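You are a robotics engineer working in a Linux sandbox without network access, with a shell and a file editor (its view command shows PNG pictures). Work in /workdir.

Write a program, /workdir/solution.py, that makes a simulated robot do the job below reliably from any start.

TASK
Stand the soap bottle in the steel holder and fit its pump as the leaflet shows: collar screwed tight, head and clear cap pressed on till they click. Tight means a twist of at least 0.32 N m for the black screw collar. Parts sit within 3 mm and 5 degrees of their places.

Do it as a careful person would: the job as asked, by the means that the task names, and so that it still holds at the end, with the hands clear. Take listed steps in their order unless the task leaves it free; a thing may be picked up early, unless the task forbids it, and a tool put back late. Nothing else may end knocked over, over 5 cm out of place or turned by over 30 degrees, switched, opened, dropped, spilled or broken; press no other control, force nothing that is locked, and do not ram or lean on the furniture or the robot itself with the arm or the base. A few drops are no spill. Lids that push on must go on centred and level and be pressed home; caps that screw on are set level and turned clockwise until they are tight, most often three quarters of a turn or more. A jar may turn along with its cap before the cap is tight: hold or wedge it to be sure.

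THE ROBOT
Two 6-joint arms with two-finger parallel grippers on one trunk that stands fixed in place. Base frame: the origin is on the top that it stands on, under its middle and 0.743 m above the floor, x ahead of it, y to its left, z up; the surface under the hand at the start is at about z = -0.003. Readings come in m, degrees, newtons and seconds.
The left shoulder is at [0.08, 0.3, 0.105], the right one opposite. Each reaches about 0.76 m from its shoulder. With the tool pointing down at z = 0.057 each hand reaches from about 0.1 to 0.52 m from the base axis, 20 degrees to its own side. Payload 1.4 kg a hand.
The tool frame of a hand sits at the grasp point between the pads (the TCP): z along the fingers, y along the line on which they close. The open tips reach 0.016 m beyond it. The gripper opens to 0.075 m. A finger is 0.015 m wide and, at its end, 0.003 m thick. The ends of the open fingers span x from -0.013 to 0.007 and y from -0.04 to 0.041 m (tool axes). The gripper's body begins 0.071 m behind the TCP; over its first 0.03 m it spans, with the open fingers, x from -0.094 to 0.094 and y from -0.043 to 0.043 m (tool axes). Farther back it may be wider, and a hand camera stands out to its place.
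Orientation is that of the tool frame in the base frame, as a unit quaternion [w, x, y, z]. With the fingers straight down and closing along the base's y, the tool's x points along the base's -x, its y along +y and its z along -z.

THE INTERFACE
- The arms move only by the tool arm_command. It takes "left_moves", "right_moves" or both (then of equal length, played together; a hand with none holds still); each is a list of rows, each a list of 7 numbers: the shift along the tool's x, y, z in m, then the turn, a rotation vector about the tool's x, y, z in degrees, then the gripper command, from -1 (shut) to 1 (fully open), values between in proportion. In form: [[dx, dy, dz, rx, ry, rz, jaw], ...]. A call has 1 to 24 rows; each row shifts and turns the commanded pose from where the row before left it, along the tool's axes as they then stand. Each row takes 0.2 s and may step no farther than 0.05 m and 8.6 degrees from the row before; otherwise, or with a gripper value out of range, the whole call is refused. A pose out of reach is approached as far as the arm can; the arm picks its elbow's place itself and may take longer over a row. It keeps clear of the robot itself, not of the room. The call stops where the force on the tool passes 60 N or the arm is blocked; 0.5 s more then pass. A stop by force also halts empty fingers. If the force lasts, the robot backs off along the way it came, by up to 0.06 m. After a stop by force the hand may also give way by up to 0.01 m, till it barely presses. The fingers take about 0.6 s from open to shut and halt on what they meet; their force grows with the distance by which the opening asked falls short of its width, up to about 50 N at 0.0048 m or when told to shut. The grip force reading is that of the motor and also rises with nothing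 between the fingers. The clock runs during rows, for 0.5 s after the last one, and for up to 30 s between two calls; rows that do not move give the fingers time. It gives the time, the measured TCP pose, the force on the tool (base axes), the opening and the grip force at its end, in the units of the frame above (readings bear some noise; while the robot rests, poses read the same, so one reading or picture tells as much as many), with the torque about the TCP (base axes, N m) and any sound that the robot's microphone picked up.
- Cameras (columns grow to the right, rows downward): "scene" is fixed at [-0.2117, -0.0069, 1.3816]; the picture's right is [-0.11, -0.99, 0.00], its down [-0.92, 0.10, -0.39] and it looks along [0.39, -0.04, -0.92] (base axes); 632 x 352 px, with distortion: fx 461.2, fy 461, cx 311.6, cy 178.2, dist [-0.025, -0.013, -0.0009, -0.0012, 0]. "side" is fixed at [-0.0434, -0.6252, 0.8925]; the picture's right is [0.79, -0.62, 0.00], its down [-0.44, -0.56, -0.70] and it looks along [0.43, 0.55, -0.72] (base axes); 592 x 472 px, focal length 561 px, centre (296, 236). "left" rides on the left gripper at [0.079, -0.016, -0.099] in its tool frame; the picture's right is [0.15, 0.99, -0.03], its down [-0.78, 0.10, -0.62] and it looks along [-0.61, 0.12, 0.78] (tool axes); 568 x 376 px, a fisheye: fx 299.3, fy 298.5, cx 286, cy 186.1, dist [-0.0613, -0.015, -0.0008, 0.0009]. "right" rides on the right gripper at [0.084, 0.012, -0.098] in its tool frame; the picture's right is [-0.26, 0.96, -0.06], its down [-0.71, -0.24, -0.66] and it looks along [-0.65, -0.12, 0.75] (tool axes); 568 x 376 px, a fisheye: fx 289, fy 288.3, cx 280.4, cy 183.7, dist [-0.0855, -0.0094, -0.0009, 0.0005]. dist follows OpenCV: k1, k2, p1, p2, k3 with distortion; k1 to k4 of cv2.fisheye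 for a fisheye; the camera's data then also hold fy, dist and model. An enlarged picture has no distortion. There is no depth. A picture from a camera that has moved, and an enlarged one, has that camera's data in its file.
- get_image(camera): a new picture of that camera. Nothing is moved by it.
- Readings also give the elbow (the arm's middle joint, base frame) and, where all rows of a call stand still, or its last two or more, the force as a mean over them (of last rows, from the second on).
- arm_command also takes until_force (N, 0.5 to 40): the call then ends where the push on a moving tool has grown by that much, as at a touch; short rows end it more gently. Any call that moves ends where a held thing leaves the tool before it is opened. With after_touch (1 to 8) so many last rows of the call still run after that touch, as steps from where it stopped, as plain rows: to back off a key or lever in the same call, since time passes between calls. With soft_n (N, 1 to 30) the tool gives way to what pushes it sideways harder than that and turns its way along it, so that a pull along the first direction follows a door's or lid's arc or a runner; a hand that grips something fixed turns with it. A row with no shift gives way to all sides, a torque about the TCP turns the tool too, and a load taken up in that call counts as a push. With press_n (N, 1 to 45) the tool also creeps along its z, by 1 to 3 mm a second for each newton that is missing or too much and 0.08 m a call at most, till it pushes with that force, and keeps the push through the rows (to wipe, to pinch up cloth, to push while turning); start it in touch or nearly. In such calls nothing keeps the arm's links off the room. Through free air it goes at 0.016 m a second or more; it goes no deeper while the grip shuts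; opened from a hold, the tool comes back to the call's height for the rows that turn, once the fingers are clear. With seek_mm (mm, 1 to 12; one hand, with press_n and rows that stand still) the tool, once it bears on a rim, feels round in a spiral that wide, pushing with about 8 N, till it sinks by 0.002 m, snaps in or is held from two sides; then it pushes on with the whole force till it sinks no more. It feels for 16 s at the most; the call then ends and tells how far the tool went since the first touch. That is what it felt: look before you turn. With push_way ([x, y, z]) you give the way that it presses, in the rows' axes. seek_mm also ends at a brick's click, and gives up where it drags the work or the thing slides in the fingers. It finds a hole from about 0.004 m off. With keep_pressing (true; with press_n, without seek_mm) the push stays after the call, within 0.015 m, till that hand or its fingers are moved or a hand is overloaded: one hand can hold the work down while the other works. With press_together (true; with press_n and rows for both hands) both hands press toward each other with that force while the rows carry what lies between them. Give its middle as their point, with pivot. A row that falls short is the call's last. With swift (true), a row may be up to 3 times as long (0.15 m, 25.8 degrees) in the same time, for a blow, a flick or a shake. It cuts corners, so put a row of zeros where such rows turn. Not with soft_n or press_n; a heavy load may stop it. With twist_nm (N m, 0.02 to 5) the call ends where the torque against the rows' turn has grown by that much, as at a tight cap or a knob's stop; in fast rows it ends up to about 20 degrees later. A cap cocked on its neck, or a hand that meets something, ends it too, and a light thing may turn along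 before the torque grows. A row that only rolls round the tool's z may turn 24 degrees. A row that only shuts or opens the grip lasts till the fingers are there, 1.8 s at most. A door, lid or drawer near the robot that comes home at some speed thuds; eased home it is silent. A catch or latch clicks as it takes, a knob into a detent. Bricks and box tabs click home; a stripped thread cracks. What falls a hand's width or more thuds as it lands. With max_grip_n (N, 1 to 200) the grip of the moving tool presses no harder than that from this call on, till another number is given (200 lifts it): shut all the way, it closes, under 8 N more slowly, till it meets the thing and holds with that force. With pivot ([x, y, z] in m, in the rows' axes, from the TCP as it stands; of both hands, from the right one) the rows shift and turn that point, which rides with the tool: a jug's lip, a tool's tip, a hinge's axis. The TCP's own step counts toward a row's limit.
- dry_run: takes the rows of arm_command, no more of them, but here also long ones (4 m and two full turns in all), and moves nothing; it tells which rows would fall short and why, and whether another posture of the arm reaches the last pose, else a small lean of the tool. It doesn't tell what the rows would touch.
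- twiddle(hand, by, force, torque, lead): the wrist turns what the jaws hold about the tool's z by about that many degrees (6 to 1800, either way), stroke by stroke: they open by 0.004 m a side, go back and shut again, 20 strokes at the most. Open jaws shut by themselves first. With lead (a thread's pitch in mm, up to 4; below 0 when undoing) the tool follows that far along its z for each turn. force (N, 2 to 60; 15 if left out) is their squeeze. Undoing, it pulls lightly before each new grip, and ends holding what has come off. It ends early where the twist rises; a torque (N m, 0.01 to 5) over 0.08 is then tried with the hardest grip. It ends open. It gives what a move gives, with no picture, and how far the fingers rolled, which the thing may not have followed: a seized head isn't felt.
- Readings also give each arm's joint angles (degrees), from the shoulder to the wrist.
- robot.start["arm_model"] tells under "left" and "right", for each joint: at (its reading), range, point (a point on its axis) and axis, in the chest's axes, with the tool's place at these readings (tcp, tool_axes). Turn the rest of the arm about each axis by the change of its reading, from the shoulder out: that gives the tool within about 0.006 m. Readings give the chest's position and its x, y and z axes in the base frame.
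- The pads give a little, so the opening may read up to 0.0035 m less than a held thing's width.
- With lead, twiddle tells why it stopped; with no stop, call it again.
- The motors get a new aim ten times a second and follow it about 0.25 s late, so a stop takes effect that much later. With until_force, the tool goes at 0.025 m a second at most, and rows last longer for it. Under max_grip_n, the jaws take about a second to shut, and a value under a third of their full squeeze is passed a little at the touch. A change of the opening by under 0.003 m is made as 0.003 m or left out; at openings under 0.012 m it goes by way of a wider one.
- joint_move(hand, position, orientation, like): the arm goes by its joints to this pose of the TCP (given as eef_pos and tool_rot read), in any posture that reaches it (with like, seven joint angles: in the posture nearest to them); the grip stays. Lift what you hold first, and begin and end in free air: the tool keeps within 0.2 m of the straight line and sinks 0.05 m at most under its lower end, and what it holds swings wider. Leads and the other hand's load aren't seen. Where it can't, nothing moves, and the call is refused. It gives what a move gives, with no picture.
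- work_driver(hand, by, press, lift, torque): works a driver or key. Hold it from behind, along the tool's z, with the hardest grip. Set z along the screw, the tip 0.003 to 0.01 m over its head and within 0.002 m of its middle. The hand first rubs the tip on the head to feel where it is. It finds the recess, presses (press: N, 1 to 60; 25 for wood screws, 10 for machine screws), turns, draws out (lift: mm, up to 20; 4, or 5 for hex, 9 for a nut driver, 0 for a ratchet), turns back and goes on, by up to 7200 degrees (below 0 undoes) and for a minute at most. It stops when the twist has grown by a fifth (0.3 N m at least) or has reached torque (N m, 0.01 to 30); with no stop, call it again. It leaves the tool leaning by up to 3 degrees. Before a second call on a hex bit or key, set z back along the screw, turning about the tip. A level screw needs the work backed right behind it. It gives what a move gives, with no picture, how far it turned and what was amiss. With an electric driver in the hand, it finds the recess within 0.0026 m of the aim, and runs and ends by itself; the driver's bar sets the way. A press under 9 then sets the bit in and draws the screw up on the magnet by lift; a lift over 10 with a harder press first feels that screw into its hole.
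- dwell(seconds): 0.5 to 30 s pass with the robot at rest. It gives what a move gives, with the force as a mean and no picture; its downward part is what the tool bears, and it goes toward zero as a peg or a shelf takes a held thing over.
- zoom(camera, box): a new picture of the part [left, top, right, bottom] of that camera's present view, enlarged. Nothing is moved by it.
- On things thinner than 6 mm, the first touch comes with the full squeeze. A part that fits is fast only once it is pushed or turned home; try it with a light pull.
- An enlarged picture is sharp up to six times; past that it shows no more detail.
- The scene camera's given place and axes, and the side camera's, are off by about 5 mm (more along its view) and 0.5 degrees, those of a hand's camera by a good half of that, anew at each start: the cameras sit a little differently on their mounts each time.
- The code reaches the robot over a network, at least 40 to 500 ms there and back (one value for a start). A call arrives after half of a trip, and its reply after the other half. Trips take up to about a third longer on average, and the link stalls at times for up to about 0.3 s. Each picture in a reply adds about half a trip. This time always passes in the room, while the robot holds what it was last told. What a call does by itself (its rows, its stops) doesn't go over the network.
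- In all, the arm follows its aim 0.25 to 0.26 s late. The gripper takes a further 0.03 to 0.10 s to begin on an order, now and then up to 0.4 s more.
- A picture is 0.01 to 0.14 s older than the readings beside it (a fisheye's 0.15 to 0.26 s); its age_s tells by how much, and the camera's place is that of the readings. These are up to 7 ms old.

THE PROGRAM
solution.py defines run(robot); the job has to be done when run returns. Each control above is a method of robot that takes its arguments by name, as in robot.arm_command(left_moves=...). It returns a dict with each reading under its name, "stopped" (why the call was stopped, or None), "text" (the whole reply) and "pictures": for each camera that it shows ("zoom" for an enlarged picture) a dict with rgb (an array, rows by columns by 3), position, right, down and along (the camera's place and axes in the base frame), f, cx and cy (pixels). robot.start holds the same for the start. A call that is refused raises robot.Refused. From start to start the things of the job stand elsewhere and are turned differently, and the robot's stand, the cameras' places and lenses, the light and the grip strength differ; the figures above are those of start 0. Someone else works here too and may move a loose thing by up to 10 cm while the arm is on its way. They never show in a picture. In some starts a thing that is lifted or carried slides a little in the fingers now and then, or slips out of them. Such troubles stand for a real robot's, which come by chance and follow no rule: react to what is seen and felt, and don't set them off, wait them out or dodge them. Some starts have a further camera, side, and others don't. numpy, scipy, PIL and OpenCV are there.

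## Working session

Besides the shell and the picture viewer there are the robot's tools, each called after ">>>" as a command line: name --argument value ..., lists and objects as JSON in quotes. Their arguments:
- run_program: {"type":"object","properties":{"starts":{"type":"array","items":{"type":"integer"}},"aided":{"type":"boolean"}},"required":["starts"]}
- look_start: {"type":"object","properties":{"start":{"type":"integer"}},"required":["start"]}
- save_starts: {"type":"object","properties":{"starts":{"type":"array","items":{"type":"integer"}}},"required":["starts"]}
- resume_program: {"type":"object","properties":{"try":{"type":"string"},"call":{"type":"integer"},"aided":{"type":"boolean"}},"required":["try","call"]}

Start 0 reads:
clock: 0.0
left_eef_pos: [0.3986, 0.2996, 0.1172]
left_tool_rot: [-0.001, 0.005, 1.0, 0.006]
left_wrist_force: [0.2, 0.4, 0.1]
left_ft_torque: [0.0, -0.01, -0.02]
left_opening: 0.075
left_gripper_force: 0.1
left_joint angles: [0.4, 24.9, 0.0, 75.9, 79.3, 90.7, -0.2]
left_elbow: [0.191, 0.2992, 0.345]
right_eef_pos: [0.3979, -0.295, 0.1202]
right_tool_rot: [-0.013, 0.0, 1.0, 0.004]
right_wrist_force: [-0.1, 0.6, 0.0]
right_ft_torque: [0.0, 0.02, 0.04]
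right_opening: 0.075
right_gripper_force: 0.1
right_joint angles: [0.6, 26.2, 0.0, 73.6, 81.7, 89.5, 0.6]
right_elbow: [0.197, -0.299, 0.3421]
chest position: [0.0002, 0.0001, 0.1049]
chest axes: [[1.0, 0.0, 0.0], [0.0, 1.0, 0.0], [0.0, 0.0, 1.0]]
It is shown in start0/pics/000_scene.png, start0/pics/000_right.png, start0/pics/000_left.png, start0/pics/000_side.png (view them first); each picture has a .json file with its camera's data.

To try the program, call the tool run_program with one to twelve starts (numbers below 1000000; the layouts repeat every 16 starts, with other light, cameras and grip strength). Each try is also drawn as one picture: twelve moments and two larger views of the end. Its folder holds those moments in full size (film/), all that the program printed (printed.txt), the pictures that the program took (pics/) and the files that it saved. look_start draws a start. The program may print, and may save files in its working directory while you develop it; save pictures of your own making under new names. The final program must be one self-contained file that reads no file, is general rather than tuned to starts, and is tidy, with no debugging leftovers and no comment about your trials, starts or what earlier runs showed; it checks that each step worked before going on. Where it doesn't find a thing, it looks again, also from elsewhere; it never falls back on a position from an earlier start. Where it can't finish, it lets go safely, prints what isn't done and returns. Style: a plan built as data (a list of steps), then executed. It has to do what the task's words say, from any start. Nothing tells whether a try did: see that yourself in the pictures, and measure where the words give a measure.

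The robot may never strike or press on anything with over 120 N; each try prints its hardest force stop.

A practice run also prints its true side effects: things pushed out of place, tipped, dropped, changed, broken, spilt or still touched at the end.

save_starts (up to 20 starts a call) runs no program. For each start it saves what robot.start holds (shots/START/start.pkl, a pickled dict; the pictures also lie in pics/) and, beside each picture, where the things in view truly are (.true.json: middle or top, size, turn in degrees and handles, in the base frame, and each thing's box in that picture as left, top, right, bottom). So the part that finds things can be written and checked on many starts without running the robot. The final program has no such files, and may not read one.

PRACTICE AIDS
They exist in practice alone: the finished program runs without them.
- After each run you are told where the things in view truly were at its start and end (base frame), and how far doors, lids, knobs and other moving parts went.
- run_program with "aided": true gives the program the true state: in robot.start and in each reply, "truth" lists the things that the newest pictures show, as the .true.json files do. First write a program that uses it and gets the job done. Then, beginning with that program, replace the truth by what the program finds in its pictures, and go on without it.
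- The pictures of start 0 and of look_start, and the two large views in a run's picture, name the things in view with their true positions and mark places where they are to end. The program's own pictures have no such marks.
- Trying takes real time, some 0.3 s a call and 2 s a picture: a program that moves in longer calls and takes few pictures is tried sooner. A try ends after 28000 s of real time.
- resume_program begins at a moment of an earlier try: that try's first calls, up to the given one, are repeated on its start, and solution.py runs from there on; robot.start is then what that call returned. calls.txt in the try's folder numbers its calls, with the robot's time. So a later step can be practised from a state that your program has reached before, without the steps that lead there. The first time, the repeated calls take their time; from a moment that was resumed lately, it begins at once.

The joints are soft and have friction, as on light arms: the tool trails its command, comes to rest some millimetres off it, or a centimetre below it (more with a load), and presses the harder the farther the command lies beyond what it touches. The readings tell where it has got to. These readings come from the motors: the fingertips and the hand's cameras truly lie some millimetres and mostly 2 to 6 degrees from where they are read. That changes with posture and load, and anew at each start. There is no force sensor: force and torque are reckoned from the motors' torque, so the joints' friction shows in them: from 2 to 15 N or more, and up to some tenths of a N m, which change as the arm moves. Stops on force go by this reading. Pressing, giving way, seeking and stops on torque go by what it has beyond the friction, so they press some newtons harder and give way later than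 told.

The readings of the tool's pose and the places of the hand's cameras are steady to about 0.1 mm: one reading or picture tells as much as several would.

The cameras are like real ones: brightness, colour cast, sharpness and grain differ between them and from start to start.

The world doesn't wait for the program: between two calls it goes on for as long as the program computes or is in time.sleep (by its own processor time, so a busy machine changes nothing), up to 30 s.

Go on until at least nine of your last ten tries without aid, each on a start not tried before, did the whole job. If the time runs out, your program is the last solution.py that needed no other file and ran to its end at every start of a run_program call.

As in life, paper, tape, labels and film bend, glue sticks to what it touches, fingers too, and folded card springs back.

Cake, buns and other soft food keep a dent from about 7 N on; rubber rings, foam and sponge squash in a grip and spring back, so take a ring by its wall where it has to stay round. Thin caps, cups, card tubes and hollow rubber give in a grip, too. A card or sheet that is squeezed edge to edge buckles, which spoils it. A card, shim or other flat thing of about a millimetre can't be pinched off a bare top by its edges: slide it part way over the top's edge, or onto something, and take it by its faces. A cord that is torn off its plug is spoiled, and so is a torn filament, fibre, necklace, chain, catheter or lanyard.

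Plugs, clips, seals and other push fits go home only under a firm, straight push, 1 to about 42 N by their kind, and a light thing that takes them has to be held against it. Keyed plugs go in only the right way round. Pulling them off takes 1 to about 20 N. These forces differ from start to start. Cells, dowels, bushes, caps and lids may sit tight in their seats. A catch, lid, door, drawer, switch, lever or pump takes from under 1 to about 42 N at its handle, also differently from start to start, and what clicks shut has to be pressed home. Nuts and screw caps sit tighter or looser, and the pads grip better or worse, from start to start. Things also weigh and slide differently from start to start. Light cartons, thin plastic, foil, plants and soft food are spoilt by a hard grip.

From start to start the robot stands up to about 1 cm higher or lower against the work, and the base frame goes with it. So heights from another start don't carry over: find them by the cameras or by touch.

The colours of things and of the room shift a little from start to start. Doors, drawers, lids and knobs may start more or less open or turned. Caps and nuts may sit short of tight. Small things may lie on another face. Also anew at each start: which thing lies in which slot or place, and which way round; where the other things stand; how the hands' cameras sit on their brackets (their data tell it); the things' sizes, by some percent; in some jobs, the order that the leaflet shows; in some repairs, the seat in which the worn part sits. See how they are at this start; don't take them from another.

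```bash
cd /workdir; ls -laR . | head -50; cat start0/pics/*.json; nproc; python3 -V; pip list 2>/dev/null
```

```text
.:
total 16
drwxr-xr-x  4 agent agent 4096 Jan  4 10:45 .
drwxr-xr-x 22 root  root  4096 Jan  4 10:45 ..
drwxr-xr-x  2 agent agent 4096 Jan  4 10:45 pics
drwxr-xr-x  3 agent agent 4096 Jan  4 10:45 start0

./pics:
total 8
drwxr-xr-x 2 agent agent 4096 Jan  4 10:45 .
drwxr-xr-x 4 agent agent 4096 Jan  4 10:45 ..

./start0:
total 12
drwxr-xr-x 3 agent agent 4096 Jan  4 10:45 .
drwxr-xr-x 4 agent agent 4096 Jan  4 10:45 ..
drwxr-xr-x 2 agent agent 4096 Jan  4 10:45 pics

./start0/pics:
total 1384
drwxr-xr-x 2 agent agent   4096 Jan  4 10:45 .
drwxr-xr-x 3 agent agent   4096 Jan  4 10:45 ..
-rw-r--r-- 1 agent agent    274 Jan  1  1970 000_left.json
-rw-r--r-- 1 agent agent 293701 Jan  1  1970 000_left.png
-rw-r--r-- 1 agent agent    275 Jan  1  1970 000_right.json
-rw-r--r-- 1 agent agent 326823 Jan  1  1970 000_right.png
-rw-r--r-- 1 agent agent    279 Jan  1  1970 000_scene.json
-rw-r--r-- 1 agent agent 323986 Jan  1  1970 000_scene.png
-rw-r--r-- 1 agent agent    198 Jan  1  1970 000_side.json
-rw-r--r-- 1 agent agent 441024 Jan  1  1970 000_side.png
{"position": [0.3192, 0.2842, 0.2169], "right": [-0.1441, 0.9887, 0.041], "down": [0.7779, 0.0876, 0.6222], "along": [0.6116, 0.1215, -0.7818], "f": 299.3, "cx": 286.0, "cy": 186.1, "fy": 298.5, "dist": [-0.0613, -0.015, -0.0008, 0.0009], "model": "fisheye", "age_s": 0.186}{"position": [0.3167, -0.2848, 0.2215], "right": [0.2612, 0.963, 0.0664], "down": [0.7307, -0.2422, 0.6383], "along": [0.6307, -0.1182, -0.767], "f": 289.0, "cx": 280.4, "cy": 183.7, "fy": 288.3, "dist": [-0.0855, -0.0094, -0.0009, 0.0005], "model": "fisheye", "age_s": 0.23}{"position": [-0.2117, -0.0069, 1.3816], "right": [-0.1098, -0.994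, 0.0], "down": [-0.9159, 0.1012, -0.3884], "along": [0.3861, -0.0426, -0.9215], "f": 461.2, "cx": 311.6, "cy": 178.2, "fy": 461.0, "dist": [-0.025, -0.013, -0.0009, -0.0012, 0], "model": "radial", "age_s": 0.052}{"position": [-0.0434, -0.6252, 0.8925], "right": [0.787, -0.617, 0.0], "down": [-0.4426, -0.5646, -0.6966], "along": [0.4298, 0.5482, -0.7174], "f": 561.0, "cx": 296.0, "cy": 236.0, "age_s": 0.053}2
Python 3.13.15
```

View /workdir/start0/pics/000_scene.png

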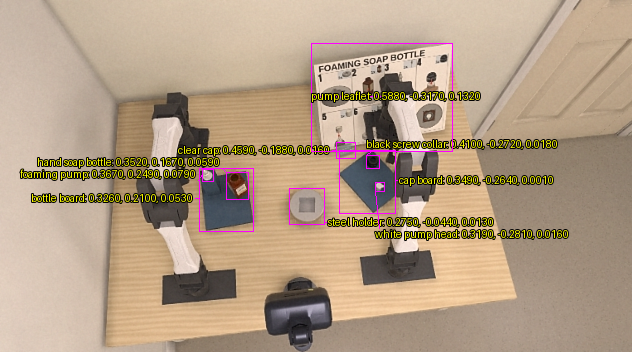

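View /workdir/start0/pics/000_side.png

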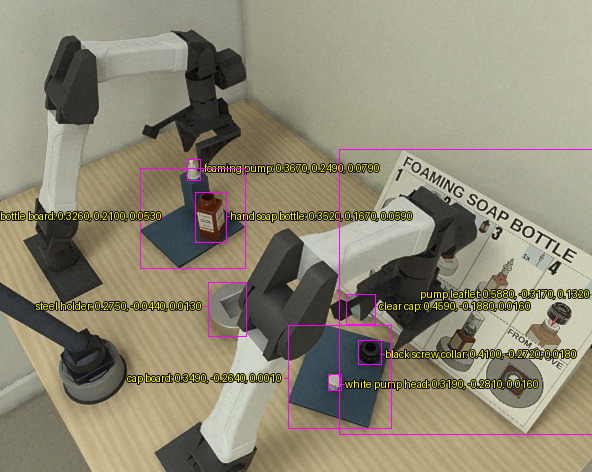

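View /workdir/start0/pics/000_left.png

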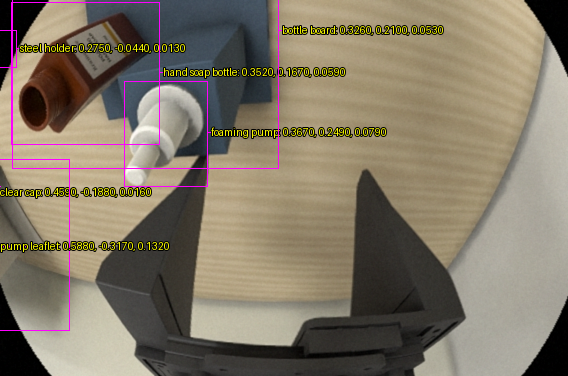

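View /workdir/start0/pics/000_right.png

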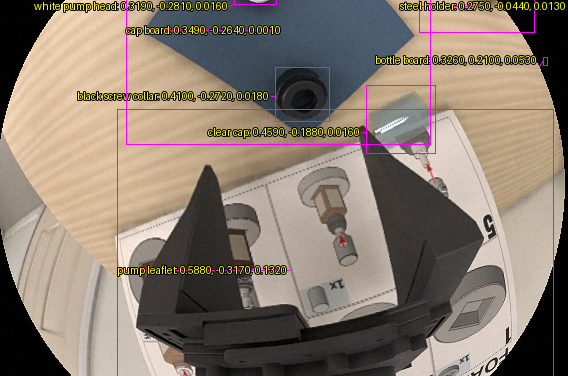

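>>> save_starts --starts '[0,1,2,3,4,5,6,7,8,9,10,11,12,13,14,15,16,17,18,19]'

```text
shots/0: start.pkl, pics/000_scene.true.json, pics/000_right.true.json, pics/000_left.true.json, pics/000_side.true.json
shots/1: start.pkl, pics/000_scene.true.json, pics/000_right.true.json, pics/000_left.true.json, pics/000_side.true.json
shots/2: start.pkl, pics/000_scene.true.json, pics/000_right.true.json, pics/000_left.true.json, pics/000_side.true.json
shots/3: start.pkl, pics/000_scene.true.json, pics/000_right.true.json, pics/000_left.true.json, pics/000_side.true.json
shots/4: start.pkl, pics/000_scene.true.json, pics/000_right.true.json, pics/000_left.true.json, pics/000_side.true.json
shots/5: start.pkl, pics/000_scene.true.json, pics/000_right.true.json, pics/000_left.true.json, pics/000_side.true.json
shots/6: start.pkl, pics/000_scene.true.json, pics/000_right.true.json, pics/000_left.true.json, pics/000_side.true.json
shots/7: start.pkl, pics/000_scene.true.json, pics/000_right.true.json, pics/000_left.true.json, pics/000_side.true.json
shots/8: start.pkl, pics/000_scene.true.json, pics/000_right.true.json, pics/000_left.true.json, pics/000_side.true.json
shots/9: start.pkl, pics/000_scene.true.json, pics/000_right.true.json, pics/000_left.true.json, pics/000_side.true.json
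shots/10: start.pkl, pics/000_scene.true.json, pics/000_right.true.json, pics/000_left.true.json, pics/000_side.true.json
shots/11: start.pkl, pics/000_scene.true.json, pics/000_right.true.json, pics/000_left.true.json, pics/000_side.true.json
shots/12: start.pkl, pics/000_scene.true.json, pics/000_right.true.json, pics/000_left.true.json, pics/000_side.true.json
shots/13: start.pkl, pics/000_scene.true.json, pics/000_right.true.json, pics/000_left.true.json, pics/000_side.true.json
shots/14: start.pkl, pics/000_scene.true.json, pics/000_right.true.json, pics/000_left.true.json, pics/000_side.true.json
shots/15: start.pkl, pics/000_scene.true.json, pics/000_right.true.json, pics/000_left.true.json, pics/000_side.true.json
shots/16: start.pkl, pics/000_scene.true.json, pics/000_right.true.json, pics/000_left.true.json, pics/000_side.true.json
shots/17: start.pkl, pics/000_scene.true.json, pics/000_right.true.json, pics/000_left.true.json, pics/000_side.true.json
shots/18: start.pkl, pics/000_scene.true.json, pics/000_right.true.json, pics/000_left.true.json, pics/000_side.true.json
shots/19: start.pkl, pics/000_scene.true.json, pics/000_right.true.json, pics/000_left.true.json, pics/000_side.true.json
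```

```bash
cd /workdir; ls -R shots/0 shots/1; cat shots/0/pics/000_scene.true.json; echo; python3 -c "
import pickle
d=pickle.load(open('shots/0/start.pkl','rb'))
for k,v in d.items():
    if k=='pictures':
        for c,p in v.items(): print(c,{kk:(vv if kk!='rgb' else vv.shape) for kk,vv in p.items()})
    else: print(k,v)
"; python3 -c "
import cv2,scipy,numpy;print(cv2.__version__,scipy.__version__,numpy.__version__)"; ls /usr/local/lib/python3*/site-packages; free -g; which gcc g++ cc
```

```text
shots/0:
pics
start.pkl

shots/0/pics:
000_left.json
000_left.png
000_left.true.json
000_right.json
000_right.png
000_right.true.json
000_scene.json
000_scene.png
000_scene.true.json
000_side.json
000_side.png
000_side.true.json

shots/1:
pics
start.pkl

shots/1/pics:
000_left.json
000_left.png
000_left.true.json
000_right.json
000_right.png
000_right.true.json
000_scene.json
000_scene.png
000_scene.true.json
000_side.json
000_side.png
000_side.true.json
{"time_s": 0.0, "things": [{"name": "steel holder", "centre": [0.275, -0.044, 0.013], "size": [0.109, 0.109, 0.033], "yaw": 173.0, "tilt": 0, "foot_top_z": [-0.003, 0.03], "box": [289, 188, 324, 224]}, {"name": "hand soap bottle", "centre": [0.352, 0.167, 0.059], "size": [0.045, 0.045, 0.109], "yaw": 123.0, "tilt": 0, "foot_top_z": [0.005, 0.113], "box": [226, 172, 248, 199]}, {"name": "foaming pump", "centre": [0.367, 0.249, 0.079], "size": [0.03, 0.03, 0.141], "yaw": -65.0, "tilt": 0, "foot_top_z": [0.009, 0.15], "box": [202, 169, 213, 181]}, {"name": "black screw collar", "centre": [0.41, -0.272, 0.018], "size": [0.039, 0.039, 0.027], "yaw": 59.0, "tilt": 0, "foot_top_z": [0.005, 0.031], "box": [366, 155, 379, 168]}, {"name": "white pump head", "centre": [0.319, -0.281, 0.016], "size": [0.021, 0.025, 0.022], "yaw": -8.0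, "tilt": 0, "foot_top_z": [0.005, 0.026], "box": [375, 182, 384, 191]}, {"name": "clear cap", "centre": [0.459, -0.188, 0.016], "size": [0.039, 0.039, 0.051], "yaw": 15.0, "tilt": 90, "foot_top_z": [-0.011, 0.043], "box": [336, 142, 355, 158]}, {"name": "bottle board", "centre": [0.326, 0.21, 0.053], "size": [0.148, 0.178, 0.112], "yaw": -85.0, "tilt": 0, "foot_top_z": [-0.003, 0.109], "box": [199, 168, 253, 231]}, {"name": "cap board", "centre": [0.349, -0.264, 0.001], "size": [0.143, 0.172, 0.008], "yaw": -57.0, "tilt": 0, "foot_top_z": [-0.003, 0.005], "box": [339, 150, 395, 213]}, {"name": "pump leaflet", "centre": [0.588, -0.317, 0.132], "size": [0.428, 0.196, 0.27], "yaw": -84.0, "tilt": 0, "foot_top_z": [-0.003, 0.267], "box": [311, 43, 452, 151]}]}
stopped None
text clock: 0.0
left_eef_pos: [0.3986, 0.2996, 0.1172]
left_tool_rot: [-0.001, 0.005, 1.0, 0.006]
left_wrist_force: [0.2, 0.4, 0.1]
left_ft_torque: [0.0, -0.01, -0.02]
left_opening: 0.075
left_gripper_force: 0.1
left_joint angles: [0.4, 24.9, 0.0, 75.9, 79.3, 90.7, -0.2]
left_elbow: [0.191, 0.2992, 0.345]
right_eef_pos: [0.3979, -0.295, 0.1202]
right_tool_rot: [-0.013, 0.0, 1.0, 0.004]
right_wrist_force: [-0.1, 0.6, 0.0]
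right_ft_torque: [0.0, 0.02, 0.04]
right_opening: 0.075
right_gripper_force: 0.1
right_joint angles: [0.6, 26.2, 0.0, 73.6, 81.7, 89.5, 0.6]
right_elbow: [0.197, -0.299, 0.3421]
chest position: [0.0002, 0.0001, 0.1049]
chest axes: [[1.0, 0.0, 0.0], [0.0, 1.0, 0.0], [0.0, 0.0, 1.0]]
clock 0.0
left_eef_pos [0.3986, 0.2996, 0.1172]
left_tool_rot [-0.001, 0.005, 1.0, 0.006]
left_wrist_force [0.2, 0.4, 0.1]
left_ft_torque [0.0, -0.01, -0.02]
left_opening 0.075
left_gripper_force 0.1
left_joint angles [0.4, 24.9, 0.0, 75.9, 79.3, 90.7, -0.2]
left_elbow [0.191, 0.2992, 0.345]
right_eef_pos [0.3979, -0.295, 0.1202]
right_tool_rot [-0.013, 0.0, 1.0, 0.004]
right_wrist_force [-0.1, 0.6, 0.0]
right_ft_torque [0.0, 0.02, 0.04]
right_opening 0.075
right_gripper_force 0.1
right_joint angles [0.6, 26.2, 0.0, 73.6, 81.7, 89.5, 0.6]
right_elbow [0.197, -0.299, 0.3421]
chest position [0.0002, 0.0001, 0.1049]
chest axes [[1.0, 0.0, 0.0], [0.0, 1.0, 0.0], [0.0, 0.0, 1.0]]
scene {'position': array([-0.2117, -0.0069,  1.3816]), 'right': array([-0.1098, -0.994 ,  0.    ]), 'down': array([-0.9159,  0.1012, -0.3884]), 'along': array([ 0.3861, -0.0426, -0.9215]), 'f': 461.2, 'cx': 311.6, 'cy': 178.2, 'fy': 461.0, 'dist': array([-0.025 , -0.013 , -0.0009, -0.0012,  0.    ]), 'model': 'radial', 'age_s': 0.052, 'rgb': (352, 632, 3)}
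right {'position': array([ 0.3167, -0.2848,  0.2215]), 'right': array([0.2612, 0.963 , 0.0664]), 'down': array([ 0.7307, -0.2422,  0.6383]), 'along': array([ 0.6307, -0.1182, -0.767 ]), 'f': 289.0, 'cx': 280.4, 'cy': 183.7, 'fy': 288.3, 'dist': array([-0.0855, -0.0094, -0.0009,  0.0005]), 'model': 'fisheye', 'age_s': 0.23, 'rgb': (376, 568, 3)}
left {'position': array([0.3192, 0.2842, 0.2169]), 'right': array([-0.1441,  0.9887,  0.041 ]), 'down': array([0.7779, 0.0876, 0.6222]), 'along': array([ 0.6116,  0.1215, -0.7818]), 'f': 299.3, 'cx': 286.0, 'cy': 186.1, 'fy': 298.5, 'dist': array([-0.0613, -0.015 , -0.0008,  0.0009]), 'model': 'fisheye', 'age_s': 0.186, 'rgb': (376, 568, 3)}
side {'position': array([-0.0434, -0.6252,  0.8925]), 'right': array([ 0.787, -0.617,  0.   ]), 'down': array([-0.4426, -0.5646, -0.6966]), 'along': array([ 0.4298,  0.5482, -0.7174]), 'f': 561.0, 'cx': 296.0, 'cy': 236.0, 'age_s': 0.053, 'rgb': (472, 592, 3)}
arm_model {'left': {'at': [0.44, 24.89, 0.0, 75.92, 79.33, 90.71, -0.19], 'range': [[-148.0, 173.0], [-88.0, 118.0], [0.0, 0.0], [2.0, 175.0], [-88.0, 88.0], [2.0, 178.0], [-118.0, 118.0]], 'point': [[0.06, 0.3, -0.0409], [0.08, 0.2998, 0.0], [0.08, 0.2998, 0.0], [0.1911, 0.299, 0.2395], [0.443, 0.297, 0.2525], [0.4823, 0.2968, 0.1784], [0.4428, 0.2975, 0.1432]], 'axis': [[0.0, 0.0, -1.0], [0.0076, 1.0, 0.0], [0.0, 0.0, 0.0], [0.0076, 1.0, 0.0], [0.0076, 1.0, 0.0], [1.0, -0.0076, -0.0025], [0.0024, -0.0125, 0.9999]], 'slides': [False, False, False, False, False, False, False], 'tcp': [0.3984, 0.2996, 0.0123], 'tool_axes': [[-0.9999, 0.0109, 0.0025], [0.0109, 0.9999, 0.0125], [-0.0024, 0.0125, -0.9999]]}, 'right': {'at': [0.55, 26.19, 0.0, 73.62, 81.67, 89.52, 0.6], 'range': [[-148.0, 173.0], [-88.0, 118.0], [0.0, 0.0], [2.0, 175.0], [-88.0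, 88.0], [2.0, 178.0], [-118.0, 118.0]], 'point': [[0.06, -0.3, -0.0409], [0.08, -0.2998, 0.0], [0.08, -0.2998, 0.0], [0.1965, -0.2987, 0.2369], [0.4481, -0.2962, 0.2543], [0.4857, -0.2959, 0.1793], [0.4453, -0.296, 0.145]], 'axis': [[0.0, 0.0, 1.0], [-0.0097, 1.0, 0.0], [0.0, 0.0, 0.0], [-0.0097, 1.0, 0.0], [-0.0097, 1.0, 0.0], [-0.9996, -0.0097, 0.0259], [-0.026, 0.0081, -0.9996]], 'slides': [False, False, False, False, False, False, False], 'tcp': [0.3979, -0.2949, 0.0152], 'tool_axes': [[-0.9997, 0.0009, 0.026], [0.0011, 1.0, 0.0081], [-0.026, 0.0081, -0.9996]]}}
4.12.0 1.16.1 2.3.5
               total        used        free      shared  buff/cache   available
Mem:               3           0           3           0           0           3
which: no gcc in (/usr/local/sbin:/usr/local/bin:/usr/sbin:/usr/bin:/sbin:/bin)
which: no g++ in (/usr/local/sbin:/usr/local/bin:/usr/sbin:/usr/bin:/sbin:/bin)
which: no cc in (/usr/local/sbin:/usr/local/bin:/usr/sbin:/usr/bin:/sbin:/bin)
```

```bash
cd /workdir; mkdir -p dev v; python3 -c "
import json,glob,pickle,numpy as np
from PIL import Image
for s in range(20):
    T={}
    for f in glob.glob(f'shots/{s}/pics/*.true.json'):
        for t in json.load(open(f))['things']: T[t['name']]=t
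    d=pickle.load(open(f'shots/{s}/start.pkl','rb'))
    print('start',s,list(d['pictures']),d['pictures']['scene']['position'],d['pictures']['scene']['rgb'].shape,d['pictures']['left']['rgb'].shape, d['left_eef_pos'],d['right_eef_pos'])
    for n in sorted(T):
        t=T[n];print('   ',n,t['centre'],t['size'],t['yaw'],t['tilt'],t['foot_top_z'],{k:v for k,v in t.items() if k not in ('name','centre','size','yaw','tilt','foot_top_z','box')})
" > dev/truth.txt; head -c 16000 dev/truth.txt; python3 -c "
from PIL import Image
for k in range(2):
    W=Image.new('RGB',(640*3,400*3))
    for i in range(9):
        W.paste(Image.open(f'shots/{k*9+i}/pics/000_scene.png'),((i%3)*640,(i//3)*400))
    W.save(f'v/scenes{k}.png')
"; python3 -c "
import pkgutil;print([m.name for m in pkgutil.iter_modules() if 'site-packages' in str(m.module_finder)])"
```

```text
start 0 ['scene', 'right', 'left', 'side'] [-0.2117 -0.0069  1.3816] (352, 632, 3) (376, 568, 3) [0.3986, 0.2996, 0.1172] [0.3979, -0.295, 0.1202]
    black screw collar [0.41, -0.272, 0.018] [0.039, 0.039, 0.027] 59.0 0 [0.005, 0.031] {}
    bottle board [0.326, 0.21, 0.053] [0.148, 0.178, 0.112] -85.0 0 [-0.003, 0.109] {}
    cap board [0.349, -0.264, 0.001] [0.143, 0.172, 0.008] -57.0 0 [-0.003, 0.005] {}
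    clear cap [0.459, -0.188, 0.016] [0.039, 0.039, 0.051] 15.0 90 [-0.011, 0.043] {}
    foaming pump [0.367, 0.249, 0.079] [0.03, 0.03, 0.141] -65.0 0 [0.009, 0.15] {}
    hand soap bottle [0.352, 0.167, 0.059] [0.045, 0.045, 0.109] 123.0 0 [0.005, 0.113] {}
    pump leaflet [0.588, -0.317, 0.132] [0.428, 0.196, 0.27] -84.0 0 [-0.003, 0.267] {}
    steel holder [0.275, -0.044, 0.013] [0.109, 0.109, 0.033] 173.0 0 [-0.003, 0.03] {}
    white pump head [0.319, -0.281, 0.016] [0.021, 0.025, 0.022] -8.0 0 [0.005, 0.026] {}
start 1 ['scene', 'right', 'left', 'side'] [0.1805 0.0277 1.1535] (352, 632, 3) (376, 568, 3) [0.3947, 0.2949, 0.1175] [0.3969, -0.2946, 0.1223]
    black screw collar [0.387, -0.196, 0.02] [0.037, 0.037, 0.026] 173.0 0 [0.007, 0.033] {}
    bottle board [0.37, 0.152, 0.054] [0.144, 0.173, 0.109] -92.0 0 [-0.001, 0.108] {}
    cap board [0.339, -0.243, 0.003] [0.148, 0.178, 0.008] -95.0 0 [-0.001, 0.007] {}
    clear cap [0.258, -0.29, 0.026] [0.037, 0.037, 0.05] 170.0 90 [0.007, 0.045] {}
    foaming pump [0.414, 0.184, 0.08] [0.029, 0.029, 0.137] 6.0 0 [0.011, 0.148] {}
    hand soap bottle [0.396, 0.092, 0.06] [0.044, 0.044, 0.106] -167.0 0 [0.007, 0.113] {}
    pump leaflet [0.55, -0.424, 0.126] [0.401, 0.184, 0.253] -87.0 0 [-0.001, 0.253] {}
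    steel holder [0.336, -0.064, 0.015] [0.106, 0.106, 0.032] -175.0 0 [-0.001, 0.031] {}
    white pump head [0.217, -0.164, 0.01] [0.02, 0.025, 0.021] -117.0 0 [-0.001, 0.02] {}
start 2 ['scene', 'right', 'left', 'side'] [-0.1976 -0.1151  1.3696] (352, 632, 3) (376, 568, 3) [0.3957, 0.2949, 0.1155] [0.3981, -0.2939, 0.1204]
    black screw collar [0.237, -0.155, 0.007] [0.036, 0.036, 0.025] -178.0 14 [-0.011, 0.026] {}
    bottle board [0.369, 0.145, 0.044] [0.14, 0.167, 0.105] -100.0 0 [-0.009, 0.096] {}
    cap board [0.293, -0.261, -0.005] [0.15, 0.176, 0.007] -121.0 0 [-0.009, -0.002] {}
    clear cap [0.185, -0.198, 0.009] [0.036, 0.036, 0.048] 76.0 90 [-0.011, 0.029] {}
    foaming pump [0.416, 0.17, 0.069] [0.028, 0.028, 0.133] -89.0 0 [0.002, 0.135] {}
    hand soap bottle [0.336, 0.203, 0.05] [0.043, 0.043, 0.102] 54.0 0 [-0.002, 0.101] {}
    pump leaflet [0.563, -0.413, 0.114] [0.389, 0.178, 0.246] -98.0 0 [-0.009, 0.237] {}
    steel holder [0.351, -0.006, 0.006] [0.102, 0.102, 0.031] -74.0 0 [-0.009, 0.022] {}
    white pump head [0.324, -0.214, 0.009] [0.02, 0.024, 0.02] 141.0 0 [-0.002, 0.019] {}
start 3 ['scene', 'right', 'left', 'side'] [-0.1633  0.1737  1.3125] (352, 632, 3) (376, 568, 3) [0.3983, 0.2946, 0.1186] [0.3992, -0.2943, 0.1208]
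    black screw collar [0.324, -0.324, 0.014] [0.037, 0.037, 0.026] -112.0 0 [0.001, 0.027] {}
    bottle board [0.336, 0.181, 0.048] [0.143, 0.172, 0.108] -89.0 0 [-0.006, 0.102] {}
    cap board [0.31, -0.314, -0.002] [0.139, 0.17, 0.008] -89.0 0 [-0.006, 0.001] {}
    clear cap [0.188, -0.305, 0.012] [0.037, 0.037, 0.05] 0.0 90 [-0.006, 0.031] {}
    foaming pump [0.379, 0.215, 0.074] [0.029, 0.029, 0.137] -2.0 0 [0.005, 0.142] {}
    hand soap bottle [0.398, 0.126, 0.054] [0.044, 0.044, 0.105] -74.0 0 [0.001, 0.107] {}
    pump leaflet [0.533, -0.291, 0.135] [0.447, 0.205, 0.282] -95.0 0 [-0.006, 0.276] {}
    steel holder [0.347, -0.025, 0.01] [0.105, 0.105, 0.032] -172.0 0 [-0.006, 0.025] {}
    white pump head [0.385, -0.228, 0.004] [0.02, 0.025, 0.021] 2.0 90 [-0.008, 0.016] {}
start 4 ['scene', 'right', 'left', 'side'] [0.2943 0.1093 1.0819] (352, 632, 3) (376, 568, 3) [0.3993, 0.2947, 0.1129] [0.3976, -0.2949, 0.12]
    black screw collar [0.253, -0.311, 0.012] [0.037, 0.037, 0.026] -106.0 0 [-0.001, 0.025] {}
    bottle board [0.259, 0.093, 0.045] [0.143, 0.172, 0.108] -68.0 0 [-0.009, 0.099] {}
    cap board [0.282, -0.344, -0.005] [0.146, 0.17, 0.008] -91.0 0 [-0.009, -0.001] {}
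    clear cap [0.34, -0.309, 0.018] [0.037, 0.037, 0.05] 85.0 90 [-0.001, 0.036] {}
    foaming pump [0.287, 0.14, 0.071] [0.029, 0.029, 0.137] 82.0 0 [0.003, 0.14] {}
    hand soap bottle [0.34, 0.076, 0.052] [0.044, 0.044, 0.105] -168.0 0 [-0.001, 0.104] {}
    pump leaflet [0.507, -0.356, 0.128] [0.432, 0.198, 0.273] -91.0 0 [-0.009, 0.264] {}
    steel holder [0.254, -0.098, 0.007] [0.105, 0.105, 0.032] -3.0 0 [-0.009, 0.023] {}
    white pump head [0.283, -0.347, 0.01] [0.02, 0.025, 0.021] 135.0 0 [-0.001, 0.02] {}
start 5 ['scene', 'right', 'left', 'side'] [-0.2548  0.0378  1.3863] (352, 632, 3) (376, 568, 3) [0.3964, 0.2944, 0.1254] [0.3959, -0.2947, 0.1299]
    black screw collar [0.221, -0.213, 0.015] [0.038, 0.038, 0.026] -38.0 0 [0.002, 0.028] {}
    bottle board [0.325, 0.178, 0.049] [0.146, 0.176, 0.11] -93.0 0 [-0.006, 0.104] {}
    cap board [0.271, -0.274, -0.002] [0.144, 0.166, 0.008] -100.0 0 [-0.006, 0.002] {}
    clear cap [0.317, -0.22, 0.021] [0.038, 0.038, 0.051] -17.0 90 [0.002, 0.04] {}
    foaming pump [0.371, 0.209, 0.075] [0.029, 0.029, 0.14] -115.0 0 [0.005, 0.145] {}
    hand soap bottle [0.317, 0.114, 0.055] [0.045, 0.045, 0.107] 4.0 0 [0.001, 0.109] {}
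    pump leaflet [0.509, -0.394, 0.131] [0.435, 0.2, 0.275] -82.0 0 [-0.006, 0.269] {}
    steel holder [0.269, -0.022, 0.01] [0.107, 0.107, 0.032] -45.0 0 [-0.006, 0.026] {}
    white pump head [0.294, -0.299, 0.012] [0.02, 0.025, 0.021] 9.0 0 [0.002, 0.023] {}
start 6 ['scene', 'right', 'left', 'side'] [0.0471 0.1486 1.0665] (352, 632, 3) (376, 568, 3) [0.3992, 0.294, 0.1129] [0.3975, -0.2946, 0.1203]
    black screw collar [0.223, -0.276, 0.021] [0.039, 0.039, 0.027] 145.0 0 [0.007, 0.034] {}
    bottle board [0.337, 0.135, 0.055] [0.148, 0.178, 0.112] -99.0 0 [0.0, 0.111] {}
    cap board [0.256, -0.321, 0.003] [0.149, 0.172, 0.008] -79.0 0 [0.0, 0.007] {}
    clear cap [0.303, -0.338, 0.026] [0.039, 0.039, 0.051] 80.0 90 [0.007, 0.046] {}
    foaming pump [0.387, 0.162, 0.082] [0.03, 0.03, 0.142] -25.0 0 [0.011, 0.153] {}
    hand soap bottle [0.318, 0.104, 0.062] [0.046, 0.046, 0.109] -115.0 0 [0.007, 0.116] {}
    pump leaflet [0.546, -0.339, 0.14] [0.445, 0.204, 0.281] -91.0 0 [0.0, 0.281] {}
    steel holder [0.319, -0.071, 0.016] [0.109, 0.109, 0.033] 158.0 0 [0.0, 0.032] {}
    white pump head [0.265, -0.331, 0.018] [0.021, 0.025, 0.022] -179.0 0 [0.007, 0.029] {}
start 7 ['scene', 'right', 'left', 'side'] [ 0.1372 -0.0305  1.0924] (352, 632, 3) (376, 568, 3) [0.3976, 0.2939, 0.1151] [0.3976, -0.2939, 0.12]
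    black screw collar [0.34, -0.281, 0.018] [0.036, 0.036, 0.025] 177.0 0 [0.006, 0.031] {}
    bottle board [0.317, 0.141, 0.05] [0.139, 0.167, 0.105] -77.0 0 [-0.002, 0.102] {}
    cap board [0.318, -0.336, 0.002] [0.147, 0.173, 0.008] -84.0 0 [-0.002, 0.006] {}
    clear cap [0.249, -0.304, 0.024] [0.036, 0.036, 0.048] -20.0 90 [0.006, 0.042] {}
    foaming pump [0.351, 0.181, 0.075] [0.028, 0.028, 0.132] -14.0 0 [0.009, 0.141] {}
    hand soap bottle [0.356, 0.115, 0.056] [0.043, 0.043, 0.102] 127.0 0 [0.005, 0.107] {}
    pump leaflet [0.556, -0.378, 0.123] [0.397, 0.182, 0.251] -86.0 0 [-0.002, 0.249] {}
    steel holder [0.361, -0.139, 0.013] [0.102, 0.102, 0.031] 38.0 0 [-0.002, 0.028] {}
    white pump head [0.428, -0.333, 0.008] [0.019, 0.024, 0.02] -151.0 0 [-0.002, 0.018] {}
start 8 ['scene', 'right', 'left', 'side'] [-0.1892 -0.0025  1.3981] (352, 632, 3) (376, 568, 3) [0.3917, 0.2944, 0.1175] [0.3984, -0.2939, 0.1207]
    black screw collar [0.311, -0.26, 0.011] [0.037, 0.037, 0.026] 169.0 0 [-0.001, 0.024] {}
    bottle board [0.281, 0.166, 0.044] [0.142, 0.17, 0.107] -60.0 0 [-0.009, 0.098] {}
    cap board [0.261, -0.212, -0.005] [0.142, 0.171, 0.008] -86.0 0 [-0.009, -0.001] {}
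    clear cap [0.259, -0.226, 0.017] [0.037, 0.037, 0.049] 63.0 90 [-0.001, 0.036] {}
    foaming pump [0.301, 0.216, 0.07] [0.028, 0.028, 0.135] 29.0 0 [0.002, 0.137] {}
    hand soap bottle [0.246, 0.171, 0.05] [0.043, 0.043, 0.104] -15.0 0 [-0.002, 0.102] {}
    pump leaflet [0.501, -0.293, 0.116] [0.396, 0.182, 0.25] -87.0 0 [-0.009, 0.241] {}
    steel holder [0.264, -0.043, 0.007] [0.104, 0.104, 0.031] 123.0 0 [-0.009, 0.022] {}
    white pump head [0.151, -0.245, 0.002] [0.02, 0.024, 0.021] -84.0 71 [-0.013, 0.016] {}
start 9 ['scene', 'right', 'left', 'side'] [0.0034 0.0949 1.1028] (352, 632, 3) (376, 568, 3) [0.3969, 0.2945, 0.1197] [0.3972, -0.2946, 0.1248]
    black screw collar [0.175, -0.284, 0.017] [0.037, 0.037, 0.026] -109.0 0 [0.004, 0.03] {}
    bottle board [0.278, 0.04, 0.051] [0.144, 0.173, 0.108] -100.0 0 [-0.003, 0.105] {}
    cap board [0.209, -0.351, 0.0] [0.14, 0.169, 0.008] -90.0 0 [-0.003, 0.004] {}
    clear cap [0.312, -0.385, 0.015] [0.037, 0.037, 0.05] 96.0 90 [-0.003, 0.034] {}
    foaming pump [0.326, 0.066, 0.077] [0.029, 0.029, 0.137] 89.0 0 [0.008, 0.145] {}
    hand soap bottle [0.22, 0.036, 0.057] [0.044, 0.044, 0.106] -141.0 0 [0.004, 0.11] {}
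    pump leaflet [0.48, -0.461, 0.134] [0.435, 0.199, 0.275] -96.0 0 [-0.003, 0.271] {}
    steel holder [0.286, -0.126, 0.012] [0.106, 0.106, 0.032] 142.0 0 [-0.003, 0.028] {}
    white pump head [0.239, -0.34, 0.015] [0.02, 0.025, 0.021] -2.0 0 [0.004, 0.025] {}
start 10 ['scene', 'right', 'left', 'side'] [-0.0343  0.0561  1.0507] (352, 632, 3) (376, 568, 3) [0.3973, 0.2946, 0.1146] [0.3997, -0.2946, 0.1191]
    black screw collar [0.325, -0.275, 0.011] [0.037, 0.037, 0.026] 64.0 0 [-0.002, 0.024] {}
    bottle board [0.306, 0.167, 0.044] [0.143, 0.172, 0.108] -88.0 0 [-0.01, 0.098] {}
    cap board [0.264, -0.235, -0.006] [0.141, 0.173, 0.008] -71.0 0 [-0.01, -0.002] {}
    clear cap [0.223, -0.261, 0.016] [0.037, 0.037, 0.05] 108.0 90 [-0.002, 0.035] {}
    foaming pump [0.348, 0.202, 0.07] [0.029, 0.029, 0.137] -2.0 0 [0.002, 0.138] {}
    hand soap bottle [0.358, 0.14, 0.05] [0.044, 0.044, 0.105] -110.0 0 [-0.002, 0.103] {}
    pump leaflet [0.517, -0.305, 0.121] [0.414, 0.19, 0.262] -88.0 0 [-0.01, 0.252] {}
    steel holder [0.256, -0.018, 0.006] [0.105, 0.105, 0.032] 171.0 0 [-0.01, 0.022] {}
    white pump head [0.266, -0.172, 0.008] [0.02, 0.025, 0.021] -69.0 0 [-0.002, 0.019] {}
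start 11 ['scene', 'right', 'left', 'side'] [ 0.2482 -0.244   1.4834] (352, 632, 3) (376, 568, 3) [0.3954, 0.2944, 0.1161] [0.3981, -0.2942, 0.1205]
    black screw collar [0.245, -0.379, 0.004] [0.039, 0.039, 0.027] -121.0 0 [-0.01, 0.017] {}
    bottle board [0.381, 0.113, 0.046] [0.149, 0.178, 0.112] -94.0 0 [-0.01, 0.102] {}
    cap board [0.358, -0.354, -0.006] [0.145, 0.174, 0.008] -77.0 0 [-0.01, -0.002] {}
    clear cap [0.366, -0.348, 0.017] [0.039, 0.039, 0.052] 16.0 90 [-0.002, 0.037] {}
    foaming pump [0.428, 0.145, 0.073] [0.03, 0.03, 0.142] 174.0 0 [0.002, 0.144] {}
    hand soap bottle [0.338, 0.067, 0.053] [0.046, 0.046, 0.109] -57.0 0 [-0.002, 0.107] {}
    pump leaflet [0.584, -0.407, 0.133] [0.454, 0.208, 0.287] -87.0 0 [-0.01, 0.277] {}
    steel holder [0.337, -0.092, 0.006] [0.109, 0.109, 0.033] 167.0 0 [-0.01, 0.023] {}
    white pump head [0.414, -0.267, 0.009] [0.021, 0.025, 0.022] -167.0 0 [-0.002, 0.02] {}
start 12 ['scene', 'right', 'left', 'side'] [-0.0416 -0.0811  1.0512] (352, 632, 3) (376, 568, 3) [0.3965, 0.2942, 0.1183] [0.3973, -0.2948, 0.1231]
    black screw collar [0.339, -0.227, 0.013] [0.039, 0.039, 0.027] -164.0 0 [0.0, 0.026] {}
    bottle board [0.305, 0.229, 0.047] [0.148, 0.178, 0.112] -70.0 0 [-0.008, 0.103] {}
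    cap board [0.272, -0.218, -0.004] [0.142, 0.176, 0.008] -130.0 0 [-0.008, 0.0] {}
    clear cap [0.381, -0.158, 0.011] [0.039, 0.039, 0.051] -17.0 90 [-0.016, 0.038] {}
    foaming pump [0.335, 0.276, 0.074] [0.03, 0.03, 0.141] 55.0 0 [0.003, 0.145] {}
    hand soap bottle [0.285, 0.15, 0.054] [0.045, 0.045, 0.109] 38.0 0 [0.0, 0.108] {}
    pump leaflet [0.512, -0.33, 0.135] [0.454, 0.208, 0.287] -93.0 0 [-0.008, 0.279] {}
    steel holder [0.32, 0.05, 0.008] [0.109, 0.109, 0.033] -9.0 0 [-0.008, 0.024] {}
    white pump head [0.292, -0.081, 0.003] [0.021, 0.025, 0.022] -144.0 0 [-0.008, 0.013] {}
start 13 ['scene', 'right', 'left', 'side'] [ 0.3927 -0.1419  1.0831] (352, 632, 3) (376, 568, 3) [0.387, 0.2209, 0.1282] [0.3965, -0.2942, 0.1231]
    black screw collar [0.268, -0.084, 0.007] [0.039, 0.039, 0.027] 178.0 0 [-0.006, 0.02] {}
    bottle board [0.28, 0.246, 0.049] [0.149, 0.178, 0.112] -88.0 0 [-0.006, 0.105] {}
    cap board [0.28, -0.191, -0.002] [0.147, 0.176, 0.008] -96.0 0 [-0.006, 0.002] {}
    clear cap [0.387, -0.205, 0.012] [0.039, 0.039, 0.052] -1.0 90 [-0.01, 0.035] {}
    foaming pump [0.323, 0.283, 0.076] [0.03, 0.03, 0.142] 116.0 0 [0.005, 0.147] {}
    hand soap bottle [0.265, 0.292, 0.056] [0.046, 0.046, 0.109] 135.0 0 [0.001, 0.11] {}
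    pump leaflet [0.562, -0.222, 0.12] [0.4, 0.183, 0.253] -84.0 0 [-0.006, 0.246] {}
    steel holder [0.266, 0.004, 0.01] [0.109, 0.109, 0.033] -128.0 0 [-0.006, 0.026] {}
    white pump head [0.194, -0.214, 0.012] [0.021, 0.025, 0.022] 90.0 0 [0.002, 0.023] {}
start 14 ['scene', 'right', 'left', 'side'] [-0.0329 -0.0922  1.0167] (352, 632, 3) (376, 568, 3) [0.3876, 0.221, 0.1289] [0.3984, -0.2938, 0.119]
    black screw collar [0.404, -0.162, 0.02] [0.036, 0.036, 0.025] -104.0 0 [0.007, 0.033] {}
    bottle board [0.148, 0.14, 0.052] [0.14, 0.168, 0.105] -51.0 0 [0.0, 0.105] {}
    cap board [0.405, -0.202, 0.003] [0.149, 0.171, 0.008] -47.0 0 [0.0, 0.007] {}
    clear cap [0.447, -0.132, 0.026] [0.036, 0.036, 0.048] 133.0 90 [0.007, 0.044] {}
    foaming pump [0.16, 0.192, 0.077] [0.028, 0.028, 0.133] -112.0 0 [0.011, 0.144] {}
    hand soap bottle [0.023, 0.114, 0.054] [0.043, 0.043, 0.102] 11.0 12 [0.0, 0.109] {}
    pump leaflet [0.687, -0.121, 0.138] [0.439, 0.201, 0.278] -52.0 0 [0.0, 0.277] {}
    steel holder [0.346, -0.034, 0.015] [0.102, 0.102, 0.031] 23.0 0 [0.0, 0.03] {}
    white pump head [0.432, -0.218, 0.018] [0.02, 0.024, 0.02] 2.0 0 [0.007, 0.028] {}
start 15 ['scene', 'right', 'left', 'side'] [ 0.2269 -0.3482  1.4925] (352, 632, 3) (376, 568, 3) [0.3944, 0.2948, 0.1197] [0.3975, -0.2944, 0.1199]
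    black screw collar [0.226, -0.37, 0.012] [0.039, 0.039, 0.027] -147.0 0 [-0.001, 0.026] {}
    bottle board [0.315, 0.099, 0.047] [0.149, 0.179, 0.113] -83.0 0 [-0.009, 0.104] {}
    cap board [0.292, -0.356, -0.005] [0.148, 0.168, 0.008] -121.0 0 [-0.009, -0.001] {}
    clear cap [0.282, -0.338, 0.018] [0.039, 0.039, 0.052] 117.0 90 [-0.001, 0.038] {}
    foaming pump [0.355, 0.139, 0.074] [0.03, 0.03, 0.142] 85.0 0 [0.003, 0.145] {}
    hand soap bottle [0.349, 0.044, 0.054] [0.046, 0.046, 0.11] -57.0 0 [-0.001, 0.109] {}
    pump leaflet [0.556, -0.461, 0.114] [0.389, 0.178, 0.246] -95.0 0 [-0.009, 0.237] {}
    steel holder [0.257, -0.112, 0.007] [0.11, 0.11, 0.033] 40.0 0 [-0.009, 0.024] {}
    white pump head [0.365, -0.327, 0.01] [0.021, 0.026, 0.022] -60.0 0 [-0.001, 0.021] {}
start 16 ['scene', 'right', 'left', 'side'] [-0.1466  0.0035  1.4056] (352, 632, 3) (376, 568, 3) [0.3978, 0.3003, 0.1154] [0.3979, -0.295, 0.1202]
    black screw collar [0.41, -0.272, 0.018] [0.039, 0.039, 0.027] 59.0 0 [0.005, 0.031] {}
    bottle board [0.326, 0.211, 0.053] [0.148, 0.178, 0.112] -85.0 0 [-0.003, 0.109] {}
    cap board [0.349, -0.264, 0.001] [0.143, 0.172, 0.008] -57.0 0 [-0.003, 0.005] {}
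    clear cap [0.457, -0.185, 0.016] [0.039, 0.039, 0.051] 21.0 90 [-0.009, 0.042] {}
    foaming pump [0.367, 0.249, 0.079] [0.03, 0.03, 0.141] -65.0 0 [0.009, 0.15] {}
    hand soap bottle [0.352, 0.167, 0.059] [0.045, 0.045, 0.109] 123.0 0 [0.005, 0.113] {}
    pump leaflet [0.588, -0.317, 0.132] [0.428, 0.196, 0.27] -84.0 0 [-0.003, 0.267] {}
    steel holder [0.275, -0.044, 0.013] [0.109, 0.109, 0.033] 173.0 0 [-0.003, 0.03] {}
    white pump head [0.319, -0.281, 0.016] [0.021, 0.025, 0.022] -8.0 0 [0.005, 0.026] {['OpenGL', 'PIL', 'absl', 'etils', 'fsspec', 'glfw', 'importlib_resources', 'mujoco', 'numpy', 'scipy', 'typing_extensions', 'zipp']
```

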